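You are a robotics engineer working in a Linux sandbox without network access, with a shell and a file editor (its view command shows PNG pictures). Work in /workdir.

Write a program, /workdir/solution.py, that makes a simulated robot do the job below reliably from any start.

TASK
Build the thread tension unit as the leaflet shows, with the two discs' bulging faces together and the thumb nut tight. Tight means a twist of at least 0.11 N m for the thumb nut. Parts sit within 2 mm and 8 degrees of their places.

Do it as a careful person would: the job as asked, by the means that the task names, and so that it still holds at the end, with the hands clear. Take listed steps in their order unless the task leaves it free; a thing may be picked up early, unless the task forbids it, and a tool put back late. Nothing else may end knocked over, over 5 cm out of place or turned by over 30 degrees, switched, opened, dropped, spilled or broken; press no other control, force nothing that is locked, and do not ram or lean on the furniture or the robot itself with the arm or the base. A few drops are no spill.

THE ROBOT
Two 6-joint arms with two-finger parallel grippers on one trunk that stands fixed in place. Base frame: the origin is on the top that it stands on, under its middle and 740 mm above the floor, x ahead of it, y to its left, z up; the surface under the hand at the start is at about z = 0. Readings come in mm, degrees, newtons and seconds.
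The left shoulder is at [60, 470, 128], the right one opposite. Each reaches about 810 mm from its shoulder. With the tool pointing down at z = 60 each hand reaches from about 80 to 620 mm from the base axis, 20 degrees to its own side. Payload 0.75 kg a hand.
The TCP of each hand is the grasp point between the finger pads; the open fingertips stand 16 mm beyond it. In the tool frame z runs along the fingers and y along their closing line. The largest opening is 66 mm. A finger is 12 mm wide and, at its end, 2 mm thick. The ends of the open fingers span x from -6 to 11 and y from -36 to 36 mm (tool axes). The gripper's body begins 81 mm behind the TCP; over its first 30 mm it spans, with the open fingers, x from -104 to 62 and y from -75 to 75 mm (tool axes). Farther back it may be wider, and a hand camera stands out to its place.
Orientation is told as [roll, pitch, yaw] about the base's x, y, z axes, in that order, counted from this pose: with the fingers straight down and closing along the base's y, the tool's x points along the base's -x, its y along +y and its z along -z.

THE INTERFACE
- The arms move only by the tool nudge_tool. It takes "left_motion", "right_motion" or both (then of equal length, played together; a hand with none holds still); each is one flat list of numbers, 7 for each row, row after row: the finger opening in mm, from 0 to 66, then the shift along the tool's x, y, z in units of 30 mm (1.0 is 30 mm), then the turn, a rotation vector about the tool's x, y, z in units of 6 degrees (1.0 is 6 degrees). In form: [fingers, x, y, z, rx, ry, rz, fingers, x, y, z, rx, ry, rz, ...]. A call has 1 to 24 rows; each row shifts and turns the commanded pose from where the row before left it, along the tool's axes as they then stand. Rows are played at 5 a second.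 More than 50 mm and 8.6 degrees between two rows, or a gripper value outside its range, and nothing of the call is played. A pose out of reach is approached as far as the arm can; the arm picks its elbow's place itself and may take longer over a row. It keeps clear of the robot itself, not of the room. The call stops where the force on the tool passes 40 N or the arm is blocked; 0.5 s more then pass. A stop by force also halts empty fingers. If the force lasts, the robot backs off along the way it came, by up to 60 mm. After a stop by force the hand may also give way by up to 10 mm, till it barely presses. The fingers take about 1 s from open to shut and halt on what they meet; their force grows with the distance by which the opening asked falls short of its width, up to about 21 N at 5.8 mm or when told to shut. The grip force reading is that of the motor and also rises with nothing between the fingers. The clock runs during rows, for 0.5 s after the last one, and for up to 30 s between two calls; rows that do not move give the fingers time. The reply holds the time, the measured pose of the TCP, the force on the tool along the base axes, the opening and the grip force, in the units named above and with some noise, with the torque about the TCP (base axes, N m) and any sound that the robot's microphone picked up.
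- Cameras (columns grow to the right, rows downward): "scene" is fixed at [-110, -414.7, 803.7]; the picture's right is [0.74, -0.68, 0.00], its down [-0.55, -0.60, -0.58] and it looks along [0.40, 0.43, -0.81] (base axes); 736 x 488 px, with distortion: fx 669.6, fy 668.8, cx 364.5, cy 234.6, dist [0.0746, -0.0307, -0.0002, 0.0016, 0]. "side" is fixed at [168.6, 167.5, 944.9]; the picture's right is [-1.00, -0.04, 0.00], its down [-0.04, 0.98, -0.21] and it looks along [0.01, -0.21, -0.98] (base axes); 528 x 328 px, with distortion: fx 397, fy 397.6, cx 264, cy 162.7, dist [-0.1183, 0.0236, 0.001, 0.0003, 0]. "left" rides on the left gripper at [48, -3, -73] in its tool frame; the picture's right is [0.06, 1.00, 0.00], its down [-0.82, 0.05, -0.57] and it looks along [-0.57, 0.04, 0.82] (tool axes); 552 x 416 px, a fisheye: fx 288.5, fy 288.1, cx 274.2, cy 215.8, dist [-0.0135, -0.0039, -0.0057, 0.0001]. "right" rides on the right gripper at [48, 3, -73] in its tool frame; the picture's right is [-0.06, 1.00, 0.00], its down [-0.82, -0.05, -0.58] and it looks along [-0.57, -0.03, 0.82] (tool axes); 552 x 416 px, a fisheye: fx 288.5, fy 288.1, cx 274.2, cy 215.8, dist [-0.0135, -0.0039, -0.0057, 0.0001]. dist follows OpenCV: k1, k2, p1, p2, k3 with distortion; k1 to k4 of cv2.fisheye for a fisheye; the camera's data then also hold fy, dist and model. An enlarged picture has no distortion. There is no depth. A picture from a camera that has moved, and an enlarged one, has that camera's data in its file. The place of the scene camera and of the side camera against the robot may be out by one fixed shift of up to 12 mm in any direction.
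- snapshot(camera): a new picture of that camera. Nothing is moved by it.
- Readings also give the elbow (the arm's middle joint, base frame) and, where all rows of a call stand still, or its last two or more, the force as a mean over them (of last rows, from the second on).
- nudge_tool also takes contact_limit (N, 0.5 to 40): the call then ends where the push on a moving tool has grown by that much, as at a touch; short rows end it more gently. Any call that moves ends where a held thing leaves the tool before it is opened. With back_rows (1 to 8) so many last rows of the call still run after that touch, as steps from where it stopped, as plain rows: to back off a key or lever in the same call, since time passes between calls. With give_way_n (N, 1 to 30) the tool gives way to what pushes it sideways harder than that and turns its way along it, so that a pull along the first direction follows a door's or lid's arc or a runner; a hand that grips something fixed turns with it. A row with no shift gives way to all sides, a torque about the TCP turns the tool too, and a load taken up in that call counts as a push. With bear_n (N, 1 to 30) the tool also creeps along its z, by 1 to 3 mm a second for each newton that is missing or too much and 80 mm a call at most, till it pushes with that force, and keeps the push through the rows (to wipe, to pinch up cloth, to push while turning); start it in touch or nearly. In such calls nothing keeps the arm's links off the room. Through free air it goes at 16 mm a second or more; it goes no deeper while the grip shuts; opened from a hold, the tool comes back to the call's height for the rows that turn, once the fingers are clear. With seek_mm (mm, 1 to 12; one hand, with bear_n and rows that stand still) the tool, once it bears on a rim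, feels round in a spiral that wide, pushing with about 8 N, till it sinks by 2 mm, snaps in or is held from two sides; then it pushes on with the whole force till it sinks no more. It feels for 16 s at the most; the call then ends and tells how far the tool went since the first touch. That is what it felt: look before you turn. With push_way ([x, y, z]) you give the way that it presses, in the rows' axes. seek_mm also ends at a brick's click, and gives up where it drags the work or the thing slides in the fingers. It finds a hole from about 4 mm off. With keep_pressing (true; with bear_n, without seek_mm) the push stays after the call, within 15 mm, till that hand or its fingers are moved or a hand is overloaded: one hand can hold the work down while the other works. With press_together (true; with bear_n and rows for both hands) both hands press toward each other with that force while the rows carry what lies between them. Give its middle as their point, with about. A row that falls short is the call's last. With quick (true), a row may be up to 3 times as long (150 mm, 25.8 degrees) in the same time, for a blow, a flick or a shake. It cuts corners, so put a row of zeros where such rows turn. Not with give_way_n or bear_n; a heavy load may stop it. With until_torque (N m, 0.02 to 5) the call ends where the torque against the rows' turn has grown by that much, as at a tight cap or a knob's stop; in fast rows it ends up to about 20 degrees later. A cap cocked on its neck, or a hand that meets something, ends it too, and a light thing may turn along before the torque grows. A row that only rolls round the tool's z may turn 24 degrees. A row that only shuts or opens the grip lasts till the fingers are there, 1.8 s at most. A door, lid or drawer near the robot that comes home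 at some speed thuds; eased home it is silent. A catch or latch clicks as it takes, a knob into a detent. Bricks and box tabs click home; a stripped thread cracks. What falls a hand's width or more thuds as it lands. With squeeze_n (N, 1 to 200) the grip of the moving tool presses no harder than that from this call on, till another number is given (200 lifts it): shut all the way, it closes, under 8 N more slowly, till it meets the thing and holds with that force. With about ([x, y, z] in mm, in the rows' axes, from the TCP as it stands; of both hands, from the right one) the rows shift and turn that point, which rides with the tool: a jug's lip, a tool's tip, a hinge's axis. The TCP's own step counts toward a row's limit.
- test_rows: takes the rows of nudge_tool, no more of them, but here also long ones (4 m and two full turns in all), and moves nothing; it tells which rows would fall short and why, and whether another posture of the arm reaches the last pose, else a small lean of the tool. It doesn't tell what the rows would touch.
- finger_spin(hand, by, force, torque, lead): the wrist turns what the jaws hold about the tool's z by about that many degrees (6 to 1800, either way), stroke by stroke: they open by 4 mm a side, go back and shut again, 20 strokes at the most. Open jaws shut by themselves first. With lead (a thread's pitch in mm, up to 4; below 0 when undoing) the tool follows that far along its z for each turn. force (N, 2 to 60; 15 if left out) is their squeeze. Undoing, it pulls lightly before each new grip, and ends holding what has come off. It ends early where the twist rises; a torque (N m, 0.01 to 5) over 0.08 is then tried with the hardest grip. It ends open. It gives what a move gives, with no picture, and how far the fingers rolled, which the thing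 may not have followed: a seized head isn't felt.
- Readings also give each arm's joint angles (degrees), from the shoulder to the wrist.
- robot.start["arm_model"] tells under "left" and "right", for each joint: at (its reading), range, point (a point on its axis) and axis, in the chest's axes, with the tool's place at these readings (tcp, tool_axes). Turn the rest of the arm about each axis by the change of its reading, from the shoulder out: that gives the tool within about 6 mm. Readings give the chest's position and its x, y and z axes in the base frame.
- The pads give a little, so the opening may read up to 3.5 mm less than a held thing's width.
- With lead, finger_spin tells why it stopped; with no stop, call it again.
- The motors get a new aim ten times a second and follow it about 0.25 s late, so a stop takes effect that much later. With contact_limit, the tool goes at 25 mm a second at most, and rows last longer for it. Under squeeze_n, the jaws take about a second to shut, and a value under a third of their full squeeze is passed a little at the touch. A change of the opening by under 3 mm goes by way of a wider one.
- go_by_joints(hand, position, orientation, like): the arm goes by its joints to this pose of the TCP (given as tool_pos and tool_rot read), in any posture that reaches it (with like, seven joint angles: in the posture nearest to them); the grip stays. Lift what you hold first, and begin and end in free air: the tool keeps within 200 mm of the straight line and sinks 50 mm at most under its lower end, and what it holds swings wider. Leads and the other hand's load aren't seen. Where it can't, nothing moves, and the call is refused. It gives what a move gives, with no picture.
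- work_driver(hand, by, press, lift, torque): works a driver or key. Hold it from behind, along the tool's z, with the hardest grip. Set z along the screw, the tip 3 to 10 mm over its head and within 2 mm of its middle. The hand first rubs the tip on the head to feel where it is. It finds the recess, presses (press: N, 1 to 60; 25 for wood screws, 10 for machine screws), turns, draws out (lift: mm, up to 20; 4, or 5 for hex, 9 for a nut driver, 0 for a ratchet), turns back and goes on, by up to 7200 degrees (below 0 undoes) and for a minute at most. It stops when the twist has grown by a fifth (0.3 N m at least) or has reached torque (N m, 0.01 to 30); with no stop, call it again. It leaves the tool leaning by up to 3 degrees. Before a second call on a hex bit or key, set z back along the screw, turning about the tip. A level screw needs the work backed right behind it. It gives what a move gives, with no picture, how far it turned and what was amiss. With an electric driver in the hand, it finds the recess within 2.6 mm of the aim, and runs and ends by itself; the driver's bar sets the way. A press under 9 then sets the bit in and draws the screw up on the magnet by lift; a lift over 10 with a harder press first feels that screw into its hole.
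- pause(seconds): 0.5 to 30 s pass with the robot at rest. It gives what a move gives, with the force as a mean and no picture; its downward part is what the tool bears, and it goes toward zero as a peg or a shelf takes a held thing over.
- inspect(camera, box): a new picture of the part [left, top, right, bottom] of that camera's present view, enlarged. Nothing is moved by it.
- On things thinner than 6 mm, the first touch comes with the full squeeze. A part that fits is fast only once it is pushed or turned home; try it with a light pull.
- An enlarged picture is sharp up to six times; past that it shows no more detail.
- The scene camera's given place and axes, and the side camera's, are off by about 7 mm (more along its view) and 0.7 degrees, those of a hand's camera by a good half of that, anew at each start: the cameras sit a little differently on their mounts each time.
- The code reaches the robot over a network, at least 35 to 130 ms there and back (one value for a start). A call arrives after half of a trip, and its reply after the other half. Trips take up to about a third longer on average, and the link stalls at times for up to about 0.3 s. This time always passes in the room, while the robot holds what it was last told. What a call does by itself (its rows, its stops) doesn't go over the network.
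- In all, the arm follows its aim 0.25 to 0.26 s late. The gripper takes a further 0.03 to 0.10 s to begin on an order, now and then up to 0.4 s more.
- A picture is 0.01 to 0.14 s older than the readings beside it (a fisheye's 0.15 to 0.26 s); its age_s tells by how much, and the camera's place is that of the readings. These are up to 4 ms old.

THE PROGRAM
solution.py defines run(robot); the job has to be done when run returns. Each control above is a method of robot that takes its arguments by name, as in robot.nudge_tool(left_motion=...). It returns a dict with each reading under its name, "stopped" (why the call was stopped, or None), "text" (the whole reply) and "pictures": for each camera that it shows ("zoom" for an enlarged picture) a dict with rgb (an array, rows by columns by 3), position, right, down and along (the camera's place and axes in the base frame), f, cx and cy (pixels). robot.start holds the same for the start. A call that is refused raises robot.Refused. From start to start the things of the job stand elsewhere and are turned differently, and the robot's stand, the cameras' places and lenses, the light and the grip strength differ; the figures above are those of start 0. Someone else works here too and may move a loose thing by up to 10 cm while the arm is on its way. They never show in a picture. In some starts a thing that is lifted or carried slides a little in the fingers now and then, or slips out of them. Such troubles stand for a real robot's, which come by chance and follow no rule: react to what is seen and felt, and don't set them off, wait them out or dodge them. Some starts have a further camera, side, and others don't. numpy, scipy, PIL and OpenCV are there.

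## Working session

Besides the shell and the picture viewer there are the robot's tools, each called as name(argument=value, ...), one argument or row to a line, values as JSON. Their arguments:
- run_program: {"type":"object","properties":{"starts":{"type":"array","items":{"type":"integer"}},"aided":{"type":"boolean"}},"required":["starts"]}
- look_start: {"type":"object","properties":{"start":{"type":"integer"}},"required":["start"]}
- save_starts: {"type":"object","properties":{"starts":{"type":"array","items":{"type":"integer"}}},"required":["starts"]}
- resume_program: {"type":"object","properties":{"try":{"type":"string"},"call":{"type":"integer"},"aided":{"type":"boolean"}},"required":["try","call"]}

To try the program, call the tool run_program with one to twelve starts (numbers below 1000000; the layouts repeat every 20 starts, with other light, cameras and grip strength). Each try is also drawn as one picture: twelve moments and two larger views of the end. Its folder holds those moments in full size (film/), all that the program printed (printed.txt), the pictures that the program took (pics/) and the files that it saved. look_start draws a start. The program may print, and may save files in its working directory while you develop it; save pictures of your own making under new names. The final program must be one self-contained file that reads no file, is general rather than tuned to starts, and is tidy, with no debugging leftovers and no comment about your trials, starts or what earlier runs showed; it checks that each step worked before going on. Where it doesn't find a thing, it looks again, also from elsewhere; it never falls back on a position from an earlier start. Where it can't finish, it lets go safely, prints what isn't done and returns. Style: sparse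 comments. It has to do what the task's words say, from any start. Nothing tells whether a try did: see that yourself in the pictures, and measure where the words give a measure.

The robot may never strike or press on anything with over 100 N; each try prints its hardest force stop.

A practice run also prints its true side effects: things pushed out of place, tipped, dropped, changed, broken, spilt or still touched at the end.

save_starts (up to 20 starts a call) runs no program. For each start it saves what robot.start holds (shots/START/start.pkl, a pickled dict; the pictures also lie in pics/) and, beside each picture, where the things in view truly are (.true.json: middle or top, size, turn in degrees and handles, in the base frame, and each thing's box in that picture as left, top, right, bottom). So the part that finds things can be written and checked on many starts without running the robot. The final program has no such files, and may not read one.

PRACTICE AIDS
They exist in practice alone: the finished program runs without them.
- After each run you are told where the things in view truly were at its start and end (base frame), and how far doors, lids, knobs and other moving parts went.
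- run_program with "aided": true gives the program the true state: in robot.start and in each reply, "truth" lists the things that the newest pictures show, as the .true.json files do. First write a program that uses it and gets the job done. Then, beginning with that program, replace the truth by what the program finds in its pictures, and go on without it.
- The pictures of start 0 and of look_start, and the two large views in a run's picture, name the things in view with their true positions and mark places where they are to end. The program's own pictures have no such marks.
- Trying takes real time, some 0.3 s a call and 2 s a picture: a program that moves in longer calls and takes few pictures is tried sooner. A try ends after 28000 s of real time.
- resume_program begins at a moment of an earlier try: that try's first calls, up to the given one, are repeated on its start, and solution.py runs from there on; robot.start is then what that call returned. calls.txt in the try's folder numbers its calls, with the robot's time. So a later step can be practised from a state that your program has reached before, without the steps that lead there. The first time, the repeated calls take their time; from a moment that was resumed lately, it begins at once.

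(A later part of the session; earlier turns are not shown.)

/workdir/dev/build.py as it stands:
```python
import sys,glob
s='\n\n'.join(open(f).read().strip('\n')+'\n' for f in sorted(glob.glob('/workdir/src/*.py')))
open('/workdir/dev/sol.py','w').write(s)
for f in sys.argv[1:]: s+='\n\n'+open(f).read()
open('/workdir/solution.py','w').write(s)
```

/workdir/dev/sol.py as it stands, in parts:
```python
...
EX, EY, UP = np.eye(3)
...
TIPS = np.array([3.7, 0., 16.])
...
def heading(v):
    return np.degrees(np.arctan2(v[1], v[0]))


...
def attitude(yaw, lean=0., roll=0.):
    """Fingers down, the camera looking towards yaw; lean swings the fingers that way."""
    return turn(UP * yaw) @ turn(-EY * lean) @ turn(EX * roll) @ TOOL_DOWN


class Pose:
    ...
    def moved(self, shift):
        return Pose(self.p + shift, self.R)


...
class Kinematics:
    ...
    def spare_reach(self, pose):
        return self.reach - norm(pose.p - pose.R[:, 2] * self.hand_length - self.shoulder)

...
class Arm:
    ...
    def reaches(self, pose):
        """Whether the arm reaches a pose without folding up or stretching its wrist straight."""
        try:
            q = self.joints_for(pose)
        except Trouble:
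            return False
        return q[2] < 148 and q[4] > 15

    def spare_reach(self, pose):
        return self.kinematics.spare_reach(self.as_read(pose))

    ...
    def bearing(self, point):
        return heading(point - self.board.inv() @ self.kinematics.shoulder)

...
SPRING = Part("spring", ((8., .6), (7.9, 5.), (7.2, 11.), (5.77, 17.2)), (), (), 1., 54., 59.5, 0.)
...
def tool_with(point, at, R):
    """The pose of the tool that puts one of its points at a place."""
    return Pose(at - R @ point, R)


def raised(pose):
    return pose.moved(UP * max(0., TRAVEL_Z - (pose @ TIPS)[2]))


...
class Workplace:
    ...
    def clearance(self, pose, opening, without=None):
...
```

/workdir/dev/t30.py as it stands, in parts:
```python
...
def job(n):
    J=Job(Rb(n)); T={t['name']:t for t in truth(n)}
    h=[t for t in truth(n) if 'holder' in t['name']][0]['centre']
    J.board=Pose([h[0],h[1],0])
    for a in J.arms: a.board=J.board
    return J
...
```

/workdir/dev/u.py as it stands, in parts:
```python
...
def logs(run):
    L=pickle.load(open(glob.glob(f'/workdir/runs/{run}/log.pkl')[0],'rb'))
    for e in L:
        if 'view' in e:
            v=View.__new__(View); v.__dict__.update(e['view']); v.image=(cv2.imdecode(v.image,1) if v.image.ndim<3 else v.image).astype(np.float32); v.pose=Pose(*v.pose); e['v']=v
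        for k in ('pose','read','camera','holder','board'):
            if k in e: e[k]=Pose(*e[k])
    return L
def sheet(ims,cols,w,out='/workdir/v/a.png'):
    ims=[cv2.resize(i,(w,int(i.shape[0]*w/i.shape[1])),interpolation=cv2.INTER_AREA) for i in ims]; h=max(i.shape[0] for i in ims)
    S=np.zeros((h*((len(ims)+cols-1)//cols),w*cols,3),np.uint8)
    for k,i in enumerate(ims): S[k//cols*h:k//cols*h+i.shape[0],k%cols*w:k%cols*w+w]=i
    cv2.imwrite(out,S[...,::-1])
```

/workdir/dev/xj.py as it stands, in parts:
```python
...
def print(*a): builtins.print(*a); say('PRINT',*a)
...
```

run_program(
  starts=[117,118,119,121,122,123,124,126,128,129],
)

```text
start 117: the program ran to its end; ended at 188 s after 201 calls; force stops 0; side effects: none; picture: runs/038_start117/film.png
truly, at the start (base frame, mm): tension disc middle [170.0, -125.0, 21.0], turned -90.0 degrees; tension disc middle [160.0, 195.0, 21.0], turned -90.0 degrees; spring cup middle [225.0, -50.0, 21.0], turned -90.0 degrees; beehive spring middle [128.0, 44.0, 20.0], turned -173.0 degrees; stop washer middle [270.0, -135.0, 20.0], turned -90.0 degrees; numbered dial middle [341.0, 207.0, 18.0], turned 125.0 degrees; thumb nut middle [303.0, 11.0, 18.0], turned -65.0 degrees; tension stud holder middle [220.0, 70.0, 51.0], turned -90.0 degrees; tension unit job board middle [245.0, 70.0, 13.0], turned -90.0 degrees; tension unit leaflet middle [513.0, 48.0, 133.0], turned -91.0 degrees
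truly, at the end (base frame, mm): tension disc middle [220.0, 70.0, 48.0], turned -91.0 degrees; tension disc middle [220.0, 70.0, 51.0], turned -86.0 degrees; spring cup middle [220.0, 70.0, 57.0], turned -86.0 degrees; beehive spring middle [128.0, 44.0, 20.0], turned -173.0 degrees; stop washer middle [270.0, -135.0, 20.0], turned -90.0 degrees; numbered dial middle [341.0, 207.0, 18.0], turned 125.0 degrees; thumb nut middle [303.0, 11.0, 18.0], turned -65.0 degrees; white mailer left lid wing middle [243.0, -744.0, 2.0], turned to 0.0 degrees (shut 90.0, open 0.0); white mailer left back ear middle [162.0, -732.0, 2.0], turned to 0.0 degrees (shut 90.0, open 0.0); white mailer left inner wall middle [83.0, -666.0, 2.0], turned to 0.0 degrees (shut 90.0, open 0.0); white mailer left wall top middle [83.0, -695.0, 2.0], turned to 0.0 degrees (shut 90.0, open 0.0)
truly, parts that move: white mailer left lid wing turns from 90 (shut) to 0 (open) degrees: 0 at the start, 0 to 0 on the way, 0 at the end; white mailer tuck flap turns from 90 (shut) to 0 (open) degrees: -0 at the start, -0 to -0 on the way, -0 at the end; white mailer left back ear turns from 90 (shut) to 0 (open) degrees: 0 at the start, 0 to 0 on the way, 0 at the end; white mailer left inner wall turns from 90 (shut) to 0 (open) degrees: 0 at the start, 0 to 0 on the way, 0 at the end; white mailer left wall top turns from 90 (shut) to 0 (open) degrees: 0 at the start, 0 to 0 on the way, 0 at the end
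Once more, as no hand can get at the spring.
Once more, as no hand can get at the spring.
Once more, as no hand can get at the spring.
Once more, as no hand can get at the spring.
Once more, as no hand can get at the spring.
Once more, as no hand can get at the spring.
Once more, as no hand can get at the spring.
Stopped, as no hand can get at the spring.
Not done: fitting the spring, fitting the stop washer, fitting the dial, fitting the thumb nut.
left 4 pics 139 t 139 real 406

start 118: the program ran to its end; ended at 586 s after 317 calls; force stops 0; side effects: none; picture: runs/038_start118/film.png
truly, at the start (base frame, mm): tension disc middle [220.0, -175.0, 21.0], turned -90.0 degrees; tension disc middle [210.0, 145.0, 21.0], turned -90.0 degrees; spring cup middle [275.0, -100.0, 21.0], turned -90.0 degrees; beehive spring middle [160.0, 85.0, 20.0], turned -92.0 degrees; stop washer middle [320.0, -185.0, 20.0], turned -90.0 degrees; numbered dial middle [178.0, 198.0, 18.0], turned 88.0 degrees; thumb nut middle [419.0, 71.0, 18.0], turned 27.0 degrees; tension stud holder middle [270.0, 20.0, 51.0], turned -90.0 degrees; tension unit job board middle [295.0, 20.0, 13.0], turned -90.0 degrees; tension unit leaflet middle [565.0, 20.0, 133.0], turned -90.0 degrees
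truly, at the end (base frame, mm): tension disc middle [269.0, 20.0, 48.0], turned -83.0 degrees; tension disc middle [270.0, 20.0, 50.0], turned -98.0 degrees; spring cup middle [269.0, 20.0, 56.0], turned -85.0 degrees; beehive spring middle [270.0, 20.0, 63.0], turned -73.0 degrees; stop washer middle [269.0, 20.0, 73.0], turned -73.0 degrees; numbered dial middle [270.0, 20.0, 73.0], turned 90.0 degrees; thumb nut middle [269.0, 20.0, 86.0], turned 156.0 degrees; white mailer left inner wall middle [133.0, -716.0, 2.0], turned to 0.0 degrees (shut 90.0, open 0.0); white mailer left lid wing middle [293.0, -794.0, 2.0], turned to 0.0 degrees (shut 90.0, open 0.0); white mailer left back ear middle [212.0, -781.0, 2.0], turned to 0.0 degrees (shut 90.0, open 0.0); white mailer left wall top middle [133.0, -745.0, 2.0], turned to 0.0 degrees (shut 90.0, open 0.0); white mailer left outer wall middle [133.0, -775.0, 2.0], turned to -0.0 degrees (shut 90.0, open 0.0)
truly, parts that move: white mailer left inner wall turns from 90 (shut) to 0 (open) degrees: 0 at the start, 0 to 0 on the way, 0 at the end; white mailer left lid wing turns from 90 (shut) to 0 (open) degrees: 0 at the start, 0 to 0 on the way, 0 at the end; white mailer left back ear turns from 90 (shut) to 0 (open) degrees: 0 at the start, 0 to 0 on the way, 0 at the end; white mailer left wall top turns from 90 (shut) to 0 (open) degrees: 0 at the start, 0 to 0 on the way, 0 at the end; white mailer left outer wall turns from 90 (shut) to 0 (open) degrees: -0 at the start, -0 to -0 on the way, -0 at the end
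The unit is built, and the thumb nut took a twist of 0.140 N m.
left 0 pics 87 t 586 real 847

start 119: the program ran to its end; ended at 605 s after 336 calls; force stops 0; side effects: none; picture: runs/038_start119/film.png
truly, at the start (base frame, mm): tension disc middle [220.0, -125.0, 21.0], turned -90.0 degrees; tension disc middle [210.0, 195.0, 21.0], turned -90.0 degrees; spring cup middle [275.0, -50.0, 21.0], turned -90.0 degrees; beehive spring middle [151.0, 262.0, 20.0], turned 108.0 degrees; stop washer middle [320.0, -135.0, 20.0], turned -90.0 degrees; numbered dial middle [154.0, 51.0, 18.0], turned -82.0 degrees; thumb nut middle [284.0, -127.0, 18.0], turned -36.0 degrees; tension stud holder middle [270.0, 70.0, 51.0], turned -90.0 degrees; tension unit job board middle [295.0, 70.0, 13.0], turned -90.0 degrees; tension unit leaflet middle [565.0, 70.0, 133.0], turned -90.0 degrees
truly, at the end (base frame, mm): tension disc middle [269.0, 72.0, 48.0], turned -78.0 degrees; tension disc middle [269.0, 72.0, 50.0], turned -94.0 degrees; spring cup middle [269.0, 72.0, 56.0], turned -80.0 degrees; beehive spring middle [269.0, 72.0, 63.0], turned 104.0 degrees; stop washer middle [269.0, 72.0, 73.0], turned -13.0 degrees; numbered dial middle [269.0, 72.0, 73.0], turned -77.0 degrees; thumb nut middle [269.0, 71.0, 86.0], turned 26.0 degrees; white mailer left inner wall middle [133.0, -666.0, 2.0], turned to 0.0 degrees (shut 90.0, open 0.0); white mailer left lid wing middle [293.0, -744.0, 2.0], turned to 0.0 degrees (shut 90.0, open 0.0); white mailer left back ear middle [212.0, -732.0, 2.0], turned to 0.0 degrees (shut 90.0, open 0.0); white mailer left wall top middle [133.0, -695.0, 2.0], turned to 0.0 degrees (shut 90.0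, open 0.0); white mailer left outer wall middle [133.0, -725.0, 2.0], turned to -0.0 degrees (shut 90.0, open 0.0); tension stud holder middle [269.0, 71.0, 51.0], turned -91.0 degrees; white mailer lid middle [292.0, -835.0, 2.0], turned to -0.0 degrees (shut 90.0, open 0.0); white mailer tuck flap middle [367.0, -835.0, 2.0], turned to -0.0 degrees (shut 90.0, open 0.0)
truly, parts that move: white mailer left lid wing turns from 90 (shut) to 0 (open) degrees: 0 at the start, 0 to 0 on the way, 0 at the end; white mailer left inner wall turns from 90 (shut) to 0 (open) degrees: 0 at the start, 0 to 0 on the way, 0 at the end; white mailer left back ear turns from 90 (shut) to 0 (open) degrees: 0 at the start, 0 to 0 on the way, 0 at the end; white mailer left wall top turns from 90 (shut) to 0 (open) degrees: 0 at the start, 0 to 0 on the way, 0 at the end; white mailer left outer wall turns from 90 (shut) to 0 (open) degrees: -0 at the start, -0 to -0 on the way, -0 at the end; white mailer tuck flap turns from 90 (shut) to 0 (open) degrees: -0 at the start, -0 to -0 on the way, -0 at the end; white mailer lid turns from 90 (shut) to 0 (open) degrees: -0 at the start, -0 to -0 on the way, -0 at the end
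The unit is built, and the thumb nut took a twist of 0.150 N m.
left 0 pics 93 t 605 real 916

start 121: the program ran to its end; ended at 535 s after 295 calls; force stops 0; side effects: none; picture: runs/038_start121/film.png
truly, at the start (base frame, mm): tension disc middle [270.0, -125.0, 21.0], turned -90.0 degrees; tension disc middle [260.0, 195.0, 21.0], turned -90.0 degrees; spring cup middle [325.0, -50.0, 21.0], turned -90.0 degrees; beehive spring middle [404.0, 120.0, 20.0], turned 87.0 degrees; stop washer middle [370.0, -135.0, 20.0], turned -90.0 degrees; numbered dial middle [316.0, 190.0, 18.0], turned -23.0 degrees; thumb nut middle [469.0, -133.0, 18.0], turned 126.0 degrees; tension stud holder middle [320.0, 70.0, 51.0], turned -90.0 degrees; tension unit job board middle [345.0, 70.0, 13.0], turned -90.0 degrees; tension unit leaflet middle [617.0, 100.0, 133.0], turned -91.0 degrees
truly, at the end (base frame, mm): tension disc middle [320.0, 76.0, 48.0], turned -79.0 degrees; tension disc middle [321.0, 77.0, 50.0], turned -114.0 degrees; spring cup middle [321.0, 77.0, 56.0], turned -84.0 degrees; numbered dial middle [320.0, 76.0, 73.0], turned -42.0 degrees; thumb nut middle [321.0, 76.0, 86.0], turned 97.0 degrees; white mailer left inner wall middle [183.0, -666.0, 2.0], turned to 0.0 degrees (shut 90.0, open 0.0); white mailer left back ear middle [262.0, -732.0, 2.0], turned to 0.0 degrees (shut 90.0, open 0.0); white mailer left lid wing middle [343.0, -744.0, 2.0], turned to 0.0 degrees (shut 90.0, open 0.0); white mailer left wall top middle [183.0, -695.0, 2.0], turned to 0.0 degrees (shut 90.0, open 0.0); white mailer left outer wall middle [183.0, -725.0, 2.0], turned to -0.0 degrees (shut 90.0, open 0.0); white mailer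 left front ear middle [103.0, -732.0, 2.0], turned to -0.0 degrees (shut 90.0, open 0.0); white mailer lid middle [342.0, -835.0, 2.0], turned to -0.0 degrees (shut 90.0, open 0.0); white mailer back wall middle [263.0, -835.0, 2.0], turned to -0.0 degrees (shut 90.0, open 0.0); white mailer tuck flap middle [417.0, -835.0, 2.0], turned to -0.0 degrees (shut 90.0, open 0.0)
truly, parts that move: white mailer left lid wing turns from 90 (shut) to 0 (open) degrees: 0 at the start, 0 to 0 on the way, 0 at the end; white mailer left outer wall turns from 90 (shut) to 0 (open) degrees: -0 at the start, -0 to -0 on the way, -0 at the end; white mailer left front ear turns from 90 (shut) to 0 (open) degrees: -0 at the start, -0 to -0 on the way, -0 at the end; white mailer lid turns from 90 (shut) to 0 (open) degrees: -0 at the start, -0 to -0 on the way, -0 at the end; white mailer back wall turns from 90 (shut) to 0 (open) degrees: -0 at the start, -0 to -0 on the way, -0 at the end; white mailer tuck flap turns from 90 (shut) to 0 (open) degrees: -0 at the start, -0 to -0 on the way, -0 at the end; white mailer left inner wall turns from 90 (shut) to 0 (open) degrees: 0 at the start, 0 to 0 on the way, 0 at the end; white mailer left back ear turns from 90 (shut) to 0 (open) degrees: 0 at the start, 0 to 0 on the way, 0 at the end
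The unit is built, and the thumb nut took a twist of 0.160 N m.
left 0 pics 90 t 535 real 816

start 122: the program ran to its end; ended at 403 s after 244 calls; force stops 0; side effects: none; picture: runs/038_start122/film.png
truly, at the start (base frame, mm): tension disc middle [170.0, -125.0, 21.0], turned -90.0 degrees; tension disc middle [160.0, 195.0, 21.0], turned -90.0 degrees; spring cup middle [225.0, -50.0, 21.0], turned -90.0 degrees; beehive spring middle [315.0, -11.0, 20.0], turned -160.0 degrees; stop washer middle [270.0, -135.0, 20.0], turned -90.0 degrees; numbered dial middle [226.0, 349.0, 18.0], turned -76.0 degrees; thumb nut middle [286.0, 193.0, 18.0], turned -171.0 degrees; tension stud holder middle [220.0, 70.0, 51.0], turned -90.0 degrees; tension unit leaflet middle [512.0, 33.0, 133.0], turned -91.0 degrees; tension unit job board middle [245.0, 70.0, 13.0], turned -90.0 degrees
truly, at the end (base frame, mm): tension disc middle [223.0, 74.0, 48.0], turned -90.0 degrees; tension disc middle [223.0, 74.0, 50.0], turned -77.0 degrees; spring cup middle [223.0, 74.0, 56.0], turned -77.0 degrees; beehive spring middle [223.0, 74.0, 63.0], turned -165.0 degrees; stop washer middle [223.0, 74.0, 73.0], turned -75.0 degrees; numbered dial middle [223.0, 74.0, 73.0], turned -113.0 degrees; thumb nut middle [223.0, 74.0, 86.0], turned -75.0 degrees; white mailer left lid wing middle [243.0, -744.0, 2.0], turned to 0.0 degrees (shut 90.0, open 0.0); white mailer left back ear middle [162.0, -732.0, 2.0], turned to 0.0 degrees (shut 90.0, open 0.0); white mailer left inner wall middle [83.0, -666.0, 2.0], turned to 0.0 degrees (shut 90.0, open 0.0); white mailer left wall top middle [83.0, -695.0, 2.0], turned to 0.0 degrees (shut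 90.0, open 0.0); white mailer left outer wall middle [83.0, -725.0, 2.0], turned to -0.0 degrees (shut 90.0, open 0.0); white mailer tuck flap middle [317.0, -835.0, 2.0], turned to -0.0 degrees (shut 90.0, open 0.0); white mailer lid middle [242.0, -835.0, 2.0], turned to -0.0 degrees (shut 90.0, open 0.0)
truly, parts that move: white mailer left back ear turns from 90 (shut) to 0 (open) degrees: 0 at the start, 0 to 0 on the way, 0 at the end; white mailer left inner wall turns from 90 (shut) to 0 (open) degrees: 0 at the start, 0 to 0 on the way, 0 at the end; white mailer left wall top turns from 90 (shut) to 0 (open) degrees: 0 at the start, 0 to 0 on the way, 0 at the end; white mailer left outer wall turns from 90 (shut) to 0 (open) degrees: -0 at the start, -0 to -0 on the way, -0 at the end; white mailer tuck flap turns from 90 (shut) to 0 (open) degrees: -0 at the start, -0 to -0 on the way, -0 at the end; white mailer left lid wing turns from 90 (shut) to 0 (open) degrees: 0 at the start, 0 to 0 on the way, 0 at the end; white mailer lid turns from 90 (shut) to 0 (open) degrees: -0 at the start, -0 to -0 on the way, -0 at the end
The unit is built, and the thumb nut took a twist of 0.160 N m.
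left 0 pics 84 t 403 real 701

start 123: the program ran to its end; ended at 450 s after 259 calls; force stops 0; side effects: none; picture: runs/038_start123/film.png
truly, at the start (base frame, mm): tension disc middle [220.0, -225.0, 21.0], turned -90.0 degrees; tension disc middle [210.0, 95.0, 21.0], turned -90.0 degrees; spring cup middle [275.0, -150.0, 21.0], turned -90.0 degrees; beehive spring middle [164.0, -23.0, 20.0], turned 127.0 degrees; stop washer middle [320.0, -235.0, 20.0], turned -90.0 degrees; numbered dial middle [355.0, -58.0, 18.0], turned -131.0 degrees; thumb nut middle [361.0, -141.0, 18.0], turned -52.0 degrees; tension stud holder middle [270.0, -30.0, 51.0], turned -90.0 degrees; tension unit job board middle [295.0, -30.0, 13.0], turned -90.0 degrees
truly, at the end (base frame, mm): tension disc middle [271.0, -33.0, 48.0], turned -87.0 degrees; tension disc middle [271.0, -33.0, 50.0], turned -100.0 degrees; spring cup middle [271.0, -33.0, 56.0], turned -90.0 degrees; beehive spring middle [271.0, -33.0, 63.0], turned 112.0 degrees; stop washer middle [271.0, -33.0, 73.0], turned -78.0 degrees; numbered dial middle [271.0, -33.0, 73.0], turned -106.0 degrees; thumb nut middle [271.0, -33.0, 86.0], turned 71.0 degrees; white mailer left inner wall middle [133.0, -766.0, 2.0], turned to 0.0 degrees (shut 90.0, open 0.0); white mailer left lid wing middle [293.0, -844.0, 2.0], turned to 0.0 degrees (shut 90.0, open 0.0); white mailer left wall top middle [133.0, -795.0, 2.0], turned to 0.0 degrees (shut 90.0, open 0.0); white mailer left back ear middle [212.0, -831.0, 2.0], turned to 0.0 degrees (shut 90.0, open 0.0)
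truly, parts that move: white mailer left inner wall turns from 90 (shut) to 0 (open) degrees: 0 at the start, 0 to 0 on the way, 0 at the end; white mailer left lid wing turns from 90 (shut) to 0 (open) degrees: 0 at the start, 0 to 0 on the way, 0 at the end; white mailer left wall top turns from 90 (shut) to 0 (open) degrees: 0 at the start, 0 to 0 on the way, 0 at the end; white mailer left back ear turns from 90 (shut) to 0 (open) degrees: 0 at the start, 0 to 0 on the way, 0 at the end
The unit is built, and the thumb nut took a twist of 0.150 N m.
left 0 pics 84 t 450 real 725

start 124: the program ran to its end; ended at 472 s after 278 calls; force stops 0; side effects: none; picture: runs/038_start124/film.png
truly, at the start (base frame, mm): tension disc middle [220.0, -125.0, 21.0], turned -90.0 degrees; tension disc middle [210.0, 195.0, 21.0], turned -90.0 degrees; spring cup middle [275.0, -50.0, 21.0], turned -90.0 degrees; beehive spring middle [208.0, 87.0, 20.0], turned 156.0 degrees; stop washer middle [320.0, -135.0, 20.0], turned -90.0 degrees; numbered dial middle [280.0, 227.0, 18.0], turned 6.0 degrees; thumb nut middle [395.0, 179.0, 18.0], turned 51.0 degrees; tension stud holder middle [270.0, 70.0, 51.0], turned -90.0 degrees; tension unit job board middle [295.0, 70.0, 13.0], turned -90.0 degrees; tension unit leaflet middle [562.0, 81.0, 133.0], turned -90.0 degrees
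truly, at the end (base frame, mm): tension disc middle [272.0, 78.0, 48.0], turned -74.0 degrees; tension disc middle [273.0, 77.0, 50.0], turned -90.0 degrees; spring cup middle [273.0, 78.0, 56.0], turned -74.0 degrees; numbered dial middle [273.0, 77.0, 73.0], turned -7.0 degrees; thumb nut middle [273.0, 78.0, 86.0], turned 177.0 degrees; white mailer left inner wall middle [133.0, -666.0, 2.0], turned to 0.0 degrees (shut 90.0, open 0.0); white mailer left lid wing middle [293.0, -744.0, 2.0], turned to 0.0 degrees (shut 90.0, open 0.0); white mailer left back ear middle [212.0, -732.0, 2.0], turned to 0.0 degrees (shut 90.0, open 0.0); white mailer left wall top middle [133.0, -695.0, 2.0], turned to 0.0 degrees (shut 90.0, open 0.0); white mailer left outer wall middle [133.0, -725.0, 2.0], turned to -0.0 degrees (shut 90.0, open 0.0); white mailer lid middle [292.0, -835.0, 2.0], turned to -0.0 degrees (shut 90.0, open 0.0); tension stud holder middle [273.0, 78.0, 51.0], turned -86.0 degrees; white mailer tuck flap middle [367.0, -835.0, 2.0], turned to -0.0 degrees (shut 90.0, open 0.0); white mailer left front ear middle [53.0, -732.0, 2.0], turned to -0.0 degrees (shut 90.0, open 0.0); white mailer back wall middle [213.0, -835.0, 2.0], turned to -0.0 degrees (shut 90.0, open 0.0)
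truly, parts that move: white mailer left lid wing turns from 90 (shut) to 0 (open) degrees: 0 at the start, 0 to 0 on the way, 0 at the end; white mailer left inner wall turns from 90 (shut) to 0 (open) degrees: 0 at the start, 0 to 0 on the way, 0 at the end; white mailer left back ear turns from 90 (shut) to 0 (open) degrees: 0 at the start, 0 to 0 on the way, 0 at the end; white mailer left wall top turns from 90 (shut) to 0 (open) degrees: 0 at the start, 0 to 0 on the way, 0 at the end; white mailer left outer wall turns from 90 (shut) to 0 (open) degrees: -0 at the start, -0 to -0 on the way, -0 at the end; white mailer tuck flap turns from 90 (shut) to 0 (open) degrees: -0 at the start, -0 to -0 on the way, -0 at the end; white mailer lid turns from 90 (shut) to 0 (open) degrees: -0 at the start, -0 to -0 on the way, -0 at the end; white mailer left front ear turns from 90 (shut) to 0 (open) degrees: -0 at the start, -0 to -0 on the way, -0 at the end
The unit is built, and the thumb nut took a twist of 0.160 N m.
left 0 pics 87 t 472 real 760

start 126: the program ran to its end; ended at 653 s after 354 calls; force stops 0; side effects: none; picture: runs/038_start126/film.png
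truly, at the start (base frame, mm): tension disc middle [170.0, -175.0, 21.0], turned -90.0 degrees; tension disc middle [160.0, 145.0, 21.0], turned -90.0 degrees; spring cup middle [225.0, -100.0, 21.0], turned -90.0 degrees; beehive spring middle [255.0, 284.0, 20.0], turned -128.0 degrees; stop washer middle [270.0, -185.0, 20.0], turned -90.0 degrees; numbered dial middle [290.0, 182.0, 18.0], turned 135.0 degrees; thumb nut middle [177.0, 239.0, 18.0], turned -104.0 degrees; tension stud holder middle [220.0, 20.0, 51.0], turned -90.0 degrees; tension unit job board middle [245.0, 20.0, 13.0], turned -90.0 degrees; tension unit leaflet middle [515.0, 20.0, 133.0], turned -90.0 degrees
truly, at the end (base frame, mm): tension disc middle [218.0, 22.0, 48.0], turned -100.0 degrees; tension disc middle [218.0, 22.0, 50.0], turned -87.0 degrees; spring cup middle [218.0, 22.0, 56.0], turned -85.0 degrees; numbered dial middle [218.0, 21.0, 73.0], turned 98.0 degrees; thumb nut middle [218.0, 22.0, 86.0], turned -15.0 degrees; white mailer left lid wing middle [243.0, -794.0, 2.0], turned to 0.0 degrees (shut 90.0, open 0.0); white mailer left inner wall middle [83.0, -716.0, 2.0], turned to 0.0 degrees (shut 90.0, open 0.0); white mailer left back ear middle [162.0, -782.0, 2.0], turned to 0.0 degrees (shut 90.0, open 0.0); white mailer left wall top middle [83.0, -745.0, 2.0], turned to 0.0 degrees (shut 90.0, open 0.0)
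truly, parts that move: white mailer left lid wing turns from 90 (shut) to 0 (open) degrees: 0 at the start, 0 to 0 on the way, 0 at the end; white mailer left inner wall turns from 90 (shut) to 0 (open) degrees: 0 at the start, 0 to 0 on the way, 0 at the end; white mailer left back ear turns from 90 (shut) to 0 (open) degrees: 0 at the start, 0 to 0 on the way, 0 at the end; white mailer left wall top turns from 90 (shut) to 0 (open) degrees: 0 at the start, 0 to 0 on the way, 0 at the end
The unit is built, and the thumb nut took a twist of 0.140 N m.
left 0 pics 94 t 653 real 967

start 128: the program ran to its end; ended at 545 s after 295 calls; force stops 0; side effects: none; picture: runs/038_start128/film.png
truly, at the start (base frame, mm): tension disc middle [220.0, -175.0, 21.0], turned -90.0 degrees; tension disc middle [210.0, 145.0, 21.0], turned -90.0 degrees; spring cup middle [275.0, -100.0, 21.0], turned -90.0 degrees; beehive spring middle [404.0, 21.0, 20.0], turned -32.0 degrees; stop washer middle [320.0, -185.0, 20.0], turned -90.0 degrees; numbered dial middle [220.0, 221.0, 18.0], turned -103.0 degrees; thumb nut middle [146.0, 150.0, 18.0], turned -128.0 degrees; tension stud holder middle [270.0, 20.0, 51.0], turned -90.0 degrees; tension unit job board middle [295.0, 20.0, 13.0], turned -90.0 degrees; tension unit leaflet middle [562.0, 38.0, 133.0], turned -90.0 degrees
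truly, at the end (base frame, mm): tension disc middle [277.0, 30.0, 48.0], turned -70.0 degrees; tension disc middle [277.0, 29.0, 50.0], turned -83.0 degrees; spring cup middle [278.0, 30.0, 56.0], turned -71.0 degrees; numbered dial middle [277.0, 30.0, 73.0], turned -112.0 degrees; thumb nut middle [277.0, 29.0, 86.0], turned -5.0 degrees; white mailer left inner wall middle [133.0, -716.0, 2.0], turned to 0.0 degrees (shut 90.0, open 0.0); white mailer left lid wing middle [293.0, -794.0, 2.0], turned to 0.0 degrees (shut 90.0, open 0.0); white mailer left back ear middle [212.0, -781.0, 2.0], turned to 0.0 degrees (shut 90.0, open 0.0); white mailer left wall top middle [133.0, -745.0, 2.0], turned to 0.0 degrees (shut 90.0, open 0.0); white mailer left outer wall middle [133.0, -775.0, 2.0], turned to -0.0 degrees (shut 90.0, open 0.0)
truly, parts that move: white mailer left inner wall turns from 90 (shut) to 0 (open) degrees: 0 at the start, 0 to 0 on the way, 0 at the end; white mailer left lid wing turns from 90 (shut) to 0 (open) degrees: 0 at the start, 0 to 0 on the way, 0 at the end; white mailer left back ear turns from 90 (shut) to 0 (open) degrees: 0 at the start, 0 to 0 on the way, 0 at the end; white mailer left wall top turns from 90 (shut) to 0 (open) degrees: 0 at the start, 0 to 0 on the way, 0 at the end; white mailer left outer wall turns from 90 (shut) to 0 (open) degrees: -0 at the start, -0 to -0 on the way, -0 at the end
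The unit is built, and the thumb nut took a twist of 0.160 N m.
left 0 pics 82 t 544 real 818

start 129: the program ran to its end; ended at 513 s after 300 calls; force stops 1, the hardest at 44 N; side effects: none; picture: runs/038_start129/film.png
truly, at the start (base frame, mm): tension disc middle [170.0, -125.0, 21.0], turned -90.0 degrees; tension disc middle [160.0, 195.0, 21.0], turned -90.0 degrees; spring cup middle [225.0, -50.0, 21.0], turned -90.0 degrees; beehive spring middle [80.0, 185.0, 9.0], turned 110.0 degrees; stop washer middle [270.0, -135.0, 20.0], turned -90.0 degrees; numbered dial middle [104.0, 230.0, 18.0], turned 126.0 degrees; thumb nut middle [286.0, -29.0, 18.0], turned -19.0 degrees; tension stud holder middle [220.0, 70.0, 51.0], turned -90.0 degrees; tension unit job board middle [245.0, 70.0, 13.0], turned -90.0 degrees; tension unit leaflet middle [509.0, 99.0, 133.0], turned -90.0 degrees
truly, at the end (base frame, mm): tension disc middle [215.0, 71.0, 48.0], turned -100.0 degrees; tension disc middle [216.0, 70.0, 50.0], turned -88.0 degrees; spring cup middle [216.0, 71.0, 56.0], turned -90.0 degrees; beehive spring middle [216.0, 72.0, 63.0], turned -150.0 degrees; stop washer middle [216.0, 71.0, 73.0], turned -87.0 degrees; numbered dial middle [215.0, 71.0, 73.0], turned 121.0 degrees; thumb nut middle [216.0, 71.0, 86.0], turned 74.0 degrees; white mailer left lid wing middle [243.0, -744.0, 2.0], turned to 0.0 degrees (shut 90.0, open 0.0); white mailer left back ear middle [162.0, -732.0, 2.0], turned to 0.0 degrees (shut 90.0, open 0.0); white mailer left inner wall middle [83.0, -666.0, 2.0], turned to 0.0 degrees (shut 90.0, open 0.0); white mailer left wall top middle [83.0, -695.0, 2.0], turned to 0.0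 degrees (shut 90.0, open 0.0); white mailer left outer wall middle [83.0, -725.0, 2.0], turned to -0.0 degrees (shut 90.0, open 0.0)
truly, parts that move: white mailer left lid wing turns from 90 (shut) to 0 (open) degrees: 0 at the start, 0 to 0 on the way, 0 at the end; white mailer left inner wall turns from 90 (shut) to 0 (open) degrees: 0 at the start, 0 to 0 on the way, 0 at the end; white mailer tuck flap turns from 90 (shut) to 0 (open) degrees: -0 at the start, -0 to -0 on the way, -0 at the end; white mailer left back ear turns from 90 (shut) to 0 (open) degrees: 0 at the start, 0 to 0 on the way, 0 at the end; white mailer left outer wall turns from 90 (shut) to 0 (open) degrees: -0 at the start, -0 to -0 on the way, -0 at the end; white mailer left wall top turns from 90 (shut) to 0 (open) degrees: 0 at the start, 0 to 0 on the way, 0 at the end
Once more, as the left arm was stopped (the force on the tool passed its limit at 44 N (the readings are from after the stop)).
The unit is built, and the thumb nut took a twist of 0.140 N m.
left 0 pics 108 t 513 real 841
```

```bash
cd /workdir; grep -n "found\|== spring t" runs/038_start117/trace.txt | head -3 | cut -c1-420; grep -A2 "> calibrate" runs/038_start117/trace.txt | head -4 | cut -c1-120; n=$(grep -n "PRINT Once" runs/038_start129/trace.txt | head -1 | cut -d: -f1); sed -n "$((n-12)),$((n+16))p" runs/038_start129/trace.txt | cut -c1-150
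```

```text
3:   found [ 0.51 -0.53] {'upper disc': ([-59.0, 127.0, 19.0], 0.9), 'lower disc': ([-50.0, -195.0, 19.0], 0.99), 'thumb nut': ([84.0, -59.0, 11.0], 0.99), 'dial': ([121.0, 137.0, 11.0], 0.99), 'spring cup': ([6.0, -120.0, 16.0], 0.97), 'stop washer': ([51.0, -205.0, 19.0], 0.92), 'spring': ([-94.0, -31.0, 11.0], 0.92)}
119:== spring t 131.5 call 93 at [-93.61 -30.5   11.  ]
123:== spring t 134.8 call 95 at [0. 0. 0.]
  > calibrate call 17 t 7
    tips [ 5.29  2.57 14.7 ] 0.72
    sight 0.61 n175 shift [-27.12 -20.72  -0.03] [-0.92 -0.27  2.45] sd [0.67 1.15 0.52 0.08 0.2  0.1 ]
--
    holder True [0.81 0.11] -0.1 z 1.79 [ 0.23 -0.49  0.49]
    fit#41 is_seated 0.84 at [-0.65  0.36 -0.34] d [ 0.16  0.47 -0.34] tilt 0.2
   seated True
== spring t 117.3 call 87 at [-140.71  110.33    0.  ]
   plan left roll -94 lean -0 True room 10
  > hover call 87 t 117
    land [ 2.21  0.89 -0.87]
    sight 0.85 n40 shift [ -0.2  -12.55   1.82] [-0.11 -0.75  0.2 ] sd [0.52 2.   1.95 0.49 0.5  0.14]
  > recognise call 91 t 125
    fit#43 recognise 0.74 at [-139.78  114.74    1.9 ] d [1.15 0.19 1.9 ] tilt 0.1
  > grasp call 91 t 125
    STOP nudge_tool stopped in row 8 (left hand): the force on the tool passed its limit at 44 N (the readings are from after the 
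PRINT Once more, as the left arm was stopped (the force on the tool passed its limit at 44 N (the readings are from after the stop)).
  > recover call 92 t 127
    TEXT stops so far: 1, the hardest at 44 N
    TEXT stops so far: 1, the hardest at 44 N
    slide miss [-5.2   2.19  1.76] op 34.5
== spring t 131.1 call 94 at [0. 0. 0.]
  > survey call 94 t 131
    TEXT stops so far: 1, the hardest at 44 N
    TEXT stops so far: 1, the hardest at 44 N
   found [ 0.44 -0.37] {'lower disc': ([-50.0, -195.0, 19.0], 0.97), 'upper disc': ([-59.0, 126.0, 19.0], 0.91), 'thumb nut': ([66.0, -99.0, 11.0], 0.
   plan left roll -94 lean -22 True room 14
  > hover call 112 t 138
    TEXT stops so far: 1, the hardest at 44 N
    TEXT stops so far: 1, the hardest at 44 N
    land [-2.49  0.25  0.57]
    sight 0.88 n45 shift [  0.17 -13.8    2.23] [-0.63 -0.72  0.24] sd [0.4  2.   1.99 0.5  0.49 0.1 ]
  > recognise call 116 t 154
```

```bash
cd /workdir && python3 dev/build.py && cd dev && cat > t41.py <<'E'
from t30 import *
L=pickle.load(open('/workdir/runs/038_start117/log.pkl','rb')); print(L[-1]['board'][0],heading(L[-1]['board'][1][:,0]))
J=job(17)
for name,B in (('true',J.board),('seen',Pose(*L[-1]['board']))):
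    J.board=B
    for a in J.arms: a.board=B
    tips=np.array([-92,-26,12.])
    for arm in J.arms:
        for lean in (0,10,18,26,34,-12,-22,-32):
            rows=[]
            for roll in range(-180,180,15):
                R=attitude(arm.bearing(tips)+roll,lean); P=tool_with(TIPS,tips,R)
                ok=arm.reaches(P) and arm.reaches(raised(P)) and min(arm.spare_reach(raised(P)),arm.spare_reach(P))>8
                if ok: rows.append((round(min(J.clearance(p,30,SPRING) for p in (P,P.moved(UP*25),raised(P))),1),roll))
            print(name,arm.side,lean,sorted(rows)[::-1][:3])
E
python3 t41.py | sed 's/np.float64//g'
```

```text
[193.15  50.93   0.  ] -0.5587521956515148
true left 0 [((20.0), 105), ((19.1), 90), ((16.6), 75)]
true left 10 [((12.0), -165), ((11.8), 15), ((10.5), 0)]
true left 18 [((11.9), 15), ((11.8), -165), ((11.1), 0)]
true left 26 [((12.4), 15), ((11.2), -165), ((10.7), 0)]
true left 34 [((12.0), 15), ((8.8), -15), ((5.1), -150)]
true left -12 [((12.0), 15), ((11.9), -165), ((10.3), 0)]
true left -22 [((12.4), -165), ((11.5), 165), ((10.9), 30)]
true left -32 [((12.5), 15), ((12.3), -165), ((11.6), 165)]
true right 0 [((20.0), -60), ((18.4), -75), ((16.6), -45)]
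true right 10 [((12.3), -150), ((12.1), 30), ((10.0), 15)]
true right 18 [((12.3), 30), ((9.6), 15), ((6.3), 45)]
true right 26 [((11.2), 30), ((10.0), 15), ((7.3), 45)]
true right 34 [((12.3), 30), ((10.0), 15), ((5.1), 45)]
true right -12 [((12.7), -150), ((9.7), -165), ((5.7), -135)]
true right -22 [((12.1), -150), ((10.9), -135), ((9.8), -165)]
true right -32 [((13.0), -150), ((10.1), -165), ((2.3), -120)]
seen left 0 [((-9.2), 105), ((-10.5), 90), ((-14.3), 75)]
seen left 10 [((-12.2), -90), ((-12.6), -75), ((-14.6), -15)]
seen left 18 [((-1.5), -90), ((-1.9), -75), ((-2.8), -105)]
seen left 26 [((-0.4), -105), ((-3.6), -120), ((-4.7), -150)]
seen left 34 [((0.7), -135), ((-2.6), -120), ((-4.6), -150)]
seen left -12 [((1.4), 120), ((0.9), 75), ((0.5), 90)]
seen left -22 [((0.3), 150), ((-0.4), 75), ((-2.6), 60)]
seen left -32 [((2.3), 45), ((0.8), 165), ((-0.9), 150)]
seen right 0 [((-9.7), -75), ((-11.7), -60), ((-13.8), -45)]
seen right 10 [((-11.1), 120), ((-12.0), 105), ((-14.6), 165)]
seen right 18 [((-1.4), 120), ((-1.9), 105), ((-3.4), 90)]
seen right 26 [((-6.0), 120), ((-6.3), 75), ((-6.9), 90)]
seen right 34 [((-2.6), 30), ((-4.9), 75), ((-5.1), 60)]
seen right -12 [((1.8), -90), ((1.6), -105), ((0.7), -45)]
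seen right -22 [((2.6), -120), ((-0.3), -45), ((-4.1), -90)]
seen right -32 [((2.3), -135), ((-1.0), -120), ((-4.7), -60)]
```

```bash
cd /workdir && sed -n 88,97p runs/038_start129/calls.txt | cut -c1-260; n=$(grep -n "PRINT Once" runs/038_start129/trace.txt | head -1 | cut -d: -f1); sed -n "$((n+16)),$((n+32))p" runs/038_start129/trace.txt | grep -v TEXT | cut -c1-150; cd dev; python3 - <<'E'
from u import *
L=logs('038_start129'); ims=[]
for k in (42,43):
    e=L[k]; print(k,e['kind'],e['pose']@TIPS,e['read'].p,heading(-e['pose'].R[:,0]),e['board'].p,e['op']); ims.append(e['v'].image.astype(np.uint8))
sheet(ims,2,600)
E
```

```text
88 123.2 s nudge_tool
89 124.6 s nudge_tool
90 124.7 s snapshot
91 124.8 s inspect
92 126.9 s nudge_tool
93 128.1 s nudge_tool
94 131.1 s nudge_tool
95 136.5 s nudge_tool
96 138.1 s nudge_tool
97 138.1 s snapshot
  > recognise call 116 t 154
    fit#60 recognise 0.92 at [-139.88  114.23    2.85] d [0.43 0.03 2.85] tilt 0.0
  > grasp call 116 t 154
    land [-2.32 -1.86  2.87]
    slide miss [-0.1  0.1  0. ] op 38.8
    slide miss [-0.2  1.1  0.7] op 15.0
  > thread call 120 t 162
  > align call 120 t 162
    land [-2.   -1.03 -2.82]
    sight 0.32 n62 shift [  1.4  -12.06   1.75] [ 0.31 -1.21  0.57] sd [0.48 0.64 0.61 0.37 0.25 0.29]
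    fit#62 align 0.76 at [ -0.7    0.31 101.16] d [1.   2.18 0.24] tilt 0.2
42 wide [-137.66  111.23   28.36] [ 77.4 183.   42.8] -179.9111495401864 [219.72  58.95   0.  ] 38.0
43 near [-138.93  111.22   28.65] [ 77.4 183.   42.8] -179.98521973677626 [219.72  58.95   0.  ] 38.0
```

View /workdir/v/a.png

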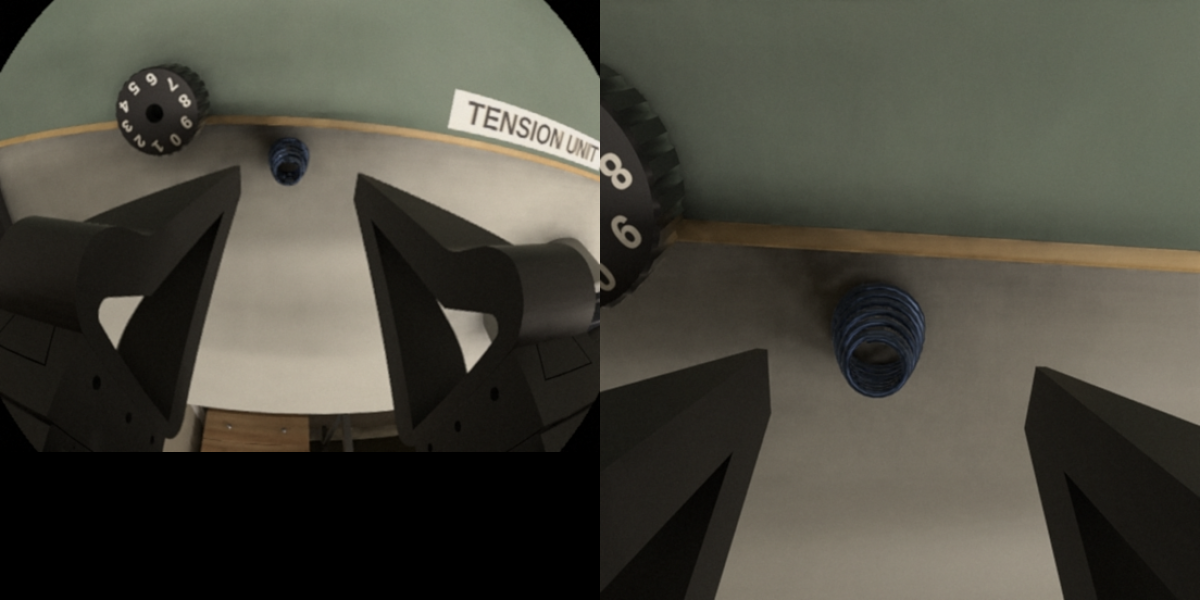

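View /workdir/runs/038_start128/film.png

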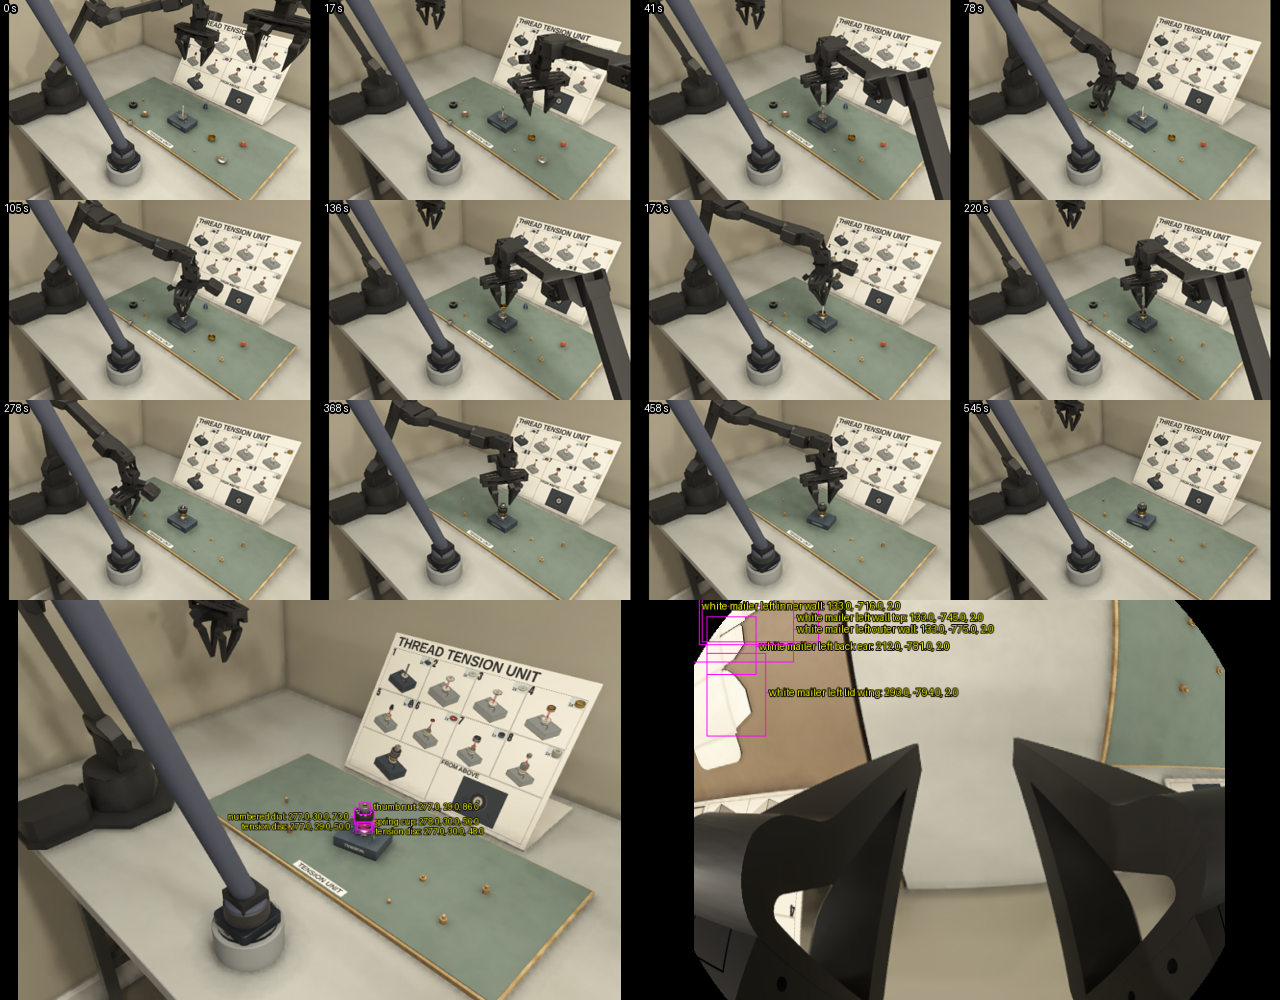

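```bash
cd /workdir && awk '/screw_on/{f=1} f' runs/038_start128/trace.txt | grep "nut \[\|wrench\|free False\|land" | sed 's/true.*//' | tr -s ' ' | tr '\n' ';' | cut -c1-2500
```

```text
 land [ 0.63 1.29 -0.76]; land [-1.99 -0.89 0.18]; land [ 1.71 0.49 -0.12]; land [-1.29 0. -0.12]; land [0.52 1.89 0.48]; land [ 1.41 -0.21 -1.12]; land [ 0.52 1.29 -1.32]; land [-0.49 0.3 0.58]; land [-0.43 -0.16 0.49]; nut [ 0.76 0.55 85.63] ; land [-1.03 -0.03 2.14]; land [-0.04 -1.14 1.24]; land [-0.54 -0.34 0.24]; nut [ 0.76 0.72 84.77] ; land [-0.73 -1.3 -0.1 ]; land [-0.22 0.1 -1.6 ]; land [-1.32 0.8 -0.1 ]; land [-0.72 0.4 1.5 ]; land [ 0.17 -0.2 -3. ]; land [0.88 1.49 1.8 ]; land [ 1.27 -0.31 0.5 ]; land [-1.22 0.1 0.7 ]; land [-0.72 0.8 -1.9 ]; land [ 0.77 -0.41 0.5 ]; nut [ 0.86 0.58 84. ] ; land [-1.14 -0.76 1.07]; land [ 1.07 -0.07 -0.63]; land [-1.04 -0.46 0.87]; land [-0.23 0.04 0.47]; nut [ 0.98 1.07 83.2 ] ; land [ 0.25 0.24 -1.03]; nut [ 1.81 1.9 82.48] ; land [ 0.63 0.5 -1.31]; land [-0.07 0.7 1.19]; nut [ 4.02 4.03 81.84] ; land [-0.36 -0.23 0.53]; nut [ 3.77 4.22 81.24] ; land [-0.82 -0.62 0.83]; land [-1.01 -0.02 2.13]; land [0.19 0.57 1.13]; nut [ 5.05 5.35 80.52] ; land [ 2.12 1.82 -0.25]; land [-0.79 -0.86 0.55]; land [-0.99 -1.16 -1.45]; land [-0.28 0.64 -0.85]; spin free False wrist 126; nut [ 8.18 8.9 80.2 ] ; land [ 0.27 -0. -2.73]; land [ 0.48 0.4 -0.33]; wrench 0.1 True; nut [ 8.3 9.32 80.19] ; land [ 1.61 -0.76 -0.32]; land [ 0.52 0.75 -0.32]; land [-0.28 0.45 -1.72]; land [-0.39 -0.85 -0.82]; land [-0.18 -0.05 1.98]; land [-0.48 0.85 -0.22]; wrench 0.115 True; nut [ 8.23 9.24 80.03] ; land [-0.71 -0.87 -0.65]; land [-1.21 -0.57 0.85]; land [ 0.4 1.12 -3.55]; land [ 0.39 -0.48 1.05]; wrench 0.13 True; nut [ 8.35 9.46 79.99] ; land [-0.67 -0.37 -1.72]; land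 [ 0.33 -0.27 -0.22]; wrench 0.14 True; nut [ 8.28 9.22 79.96] ; land [-0.48 0.66 3.41]; land [-1.09 -0.94 0.61]; land [ 1.02 0.45 -0.29]; land [ 1.02 0.15 -1.39]; land [-0.38 0.86 1.11]; wrench 0.15 True; nut [ 8.08 9.19 79.93] ; land [-0.29 -0.31 -0.86]; wrench 0.15 True; nut [ 8.24 9.55 79.91] ; land [ 0.26 -0.57 0.66]; wrench 0.16 True;
```

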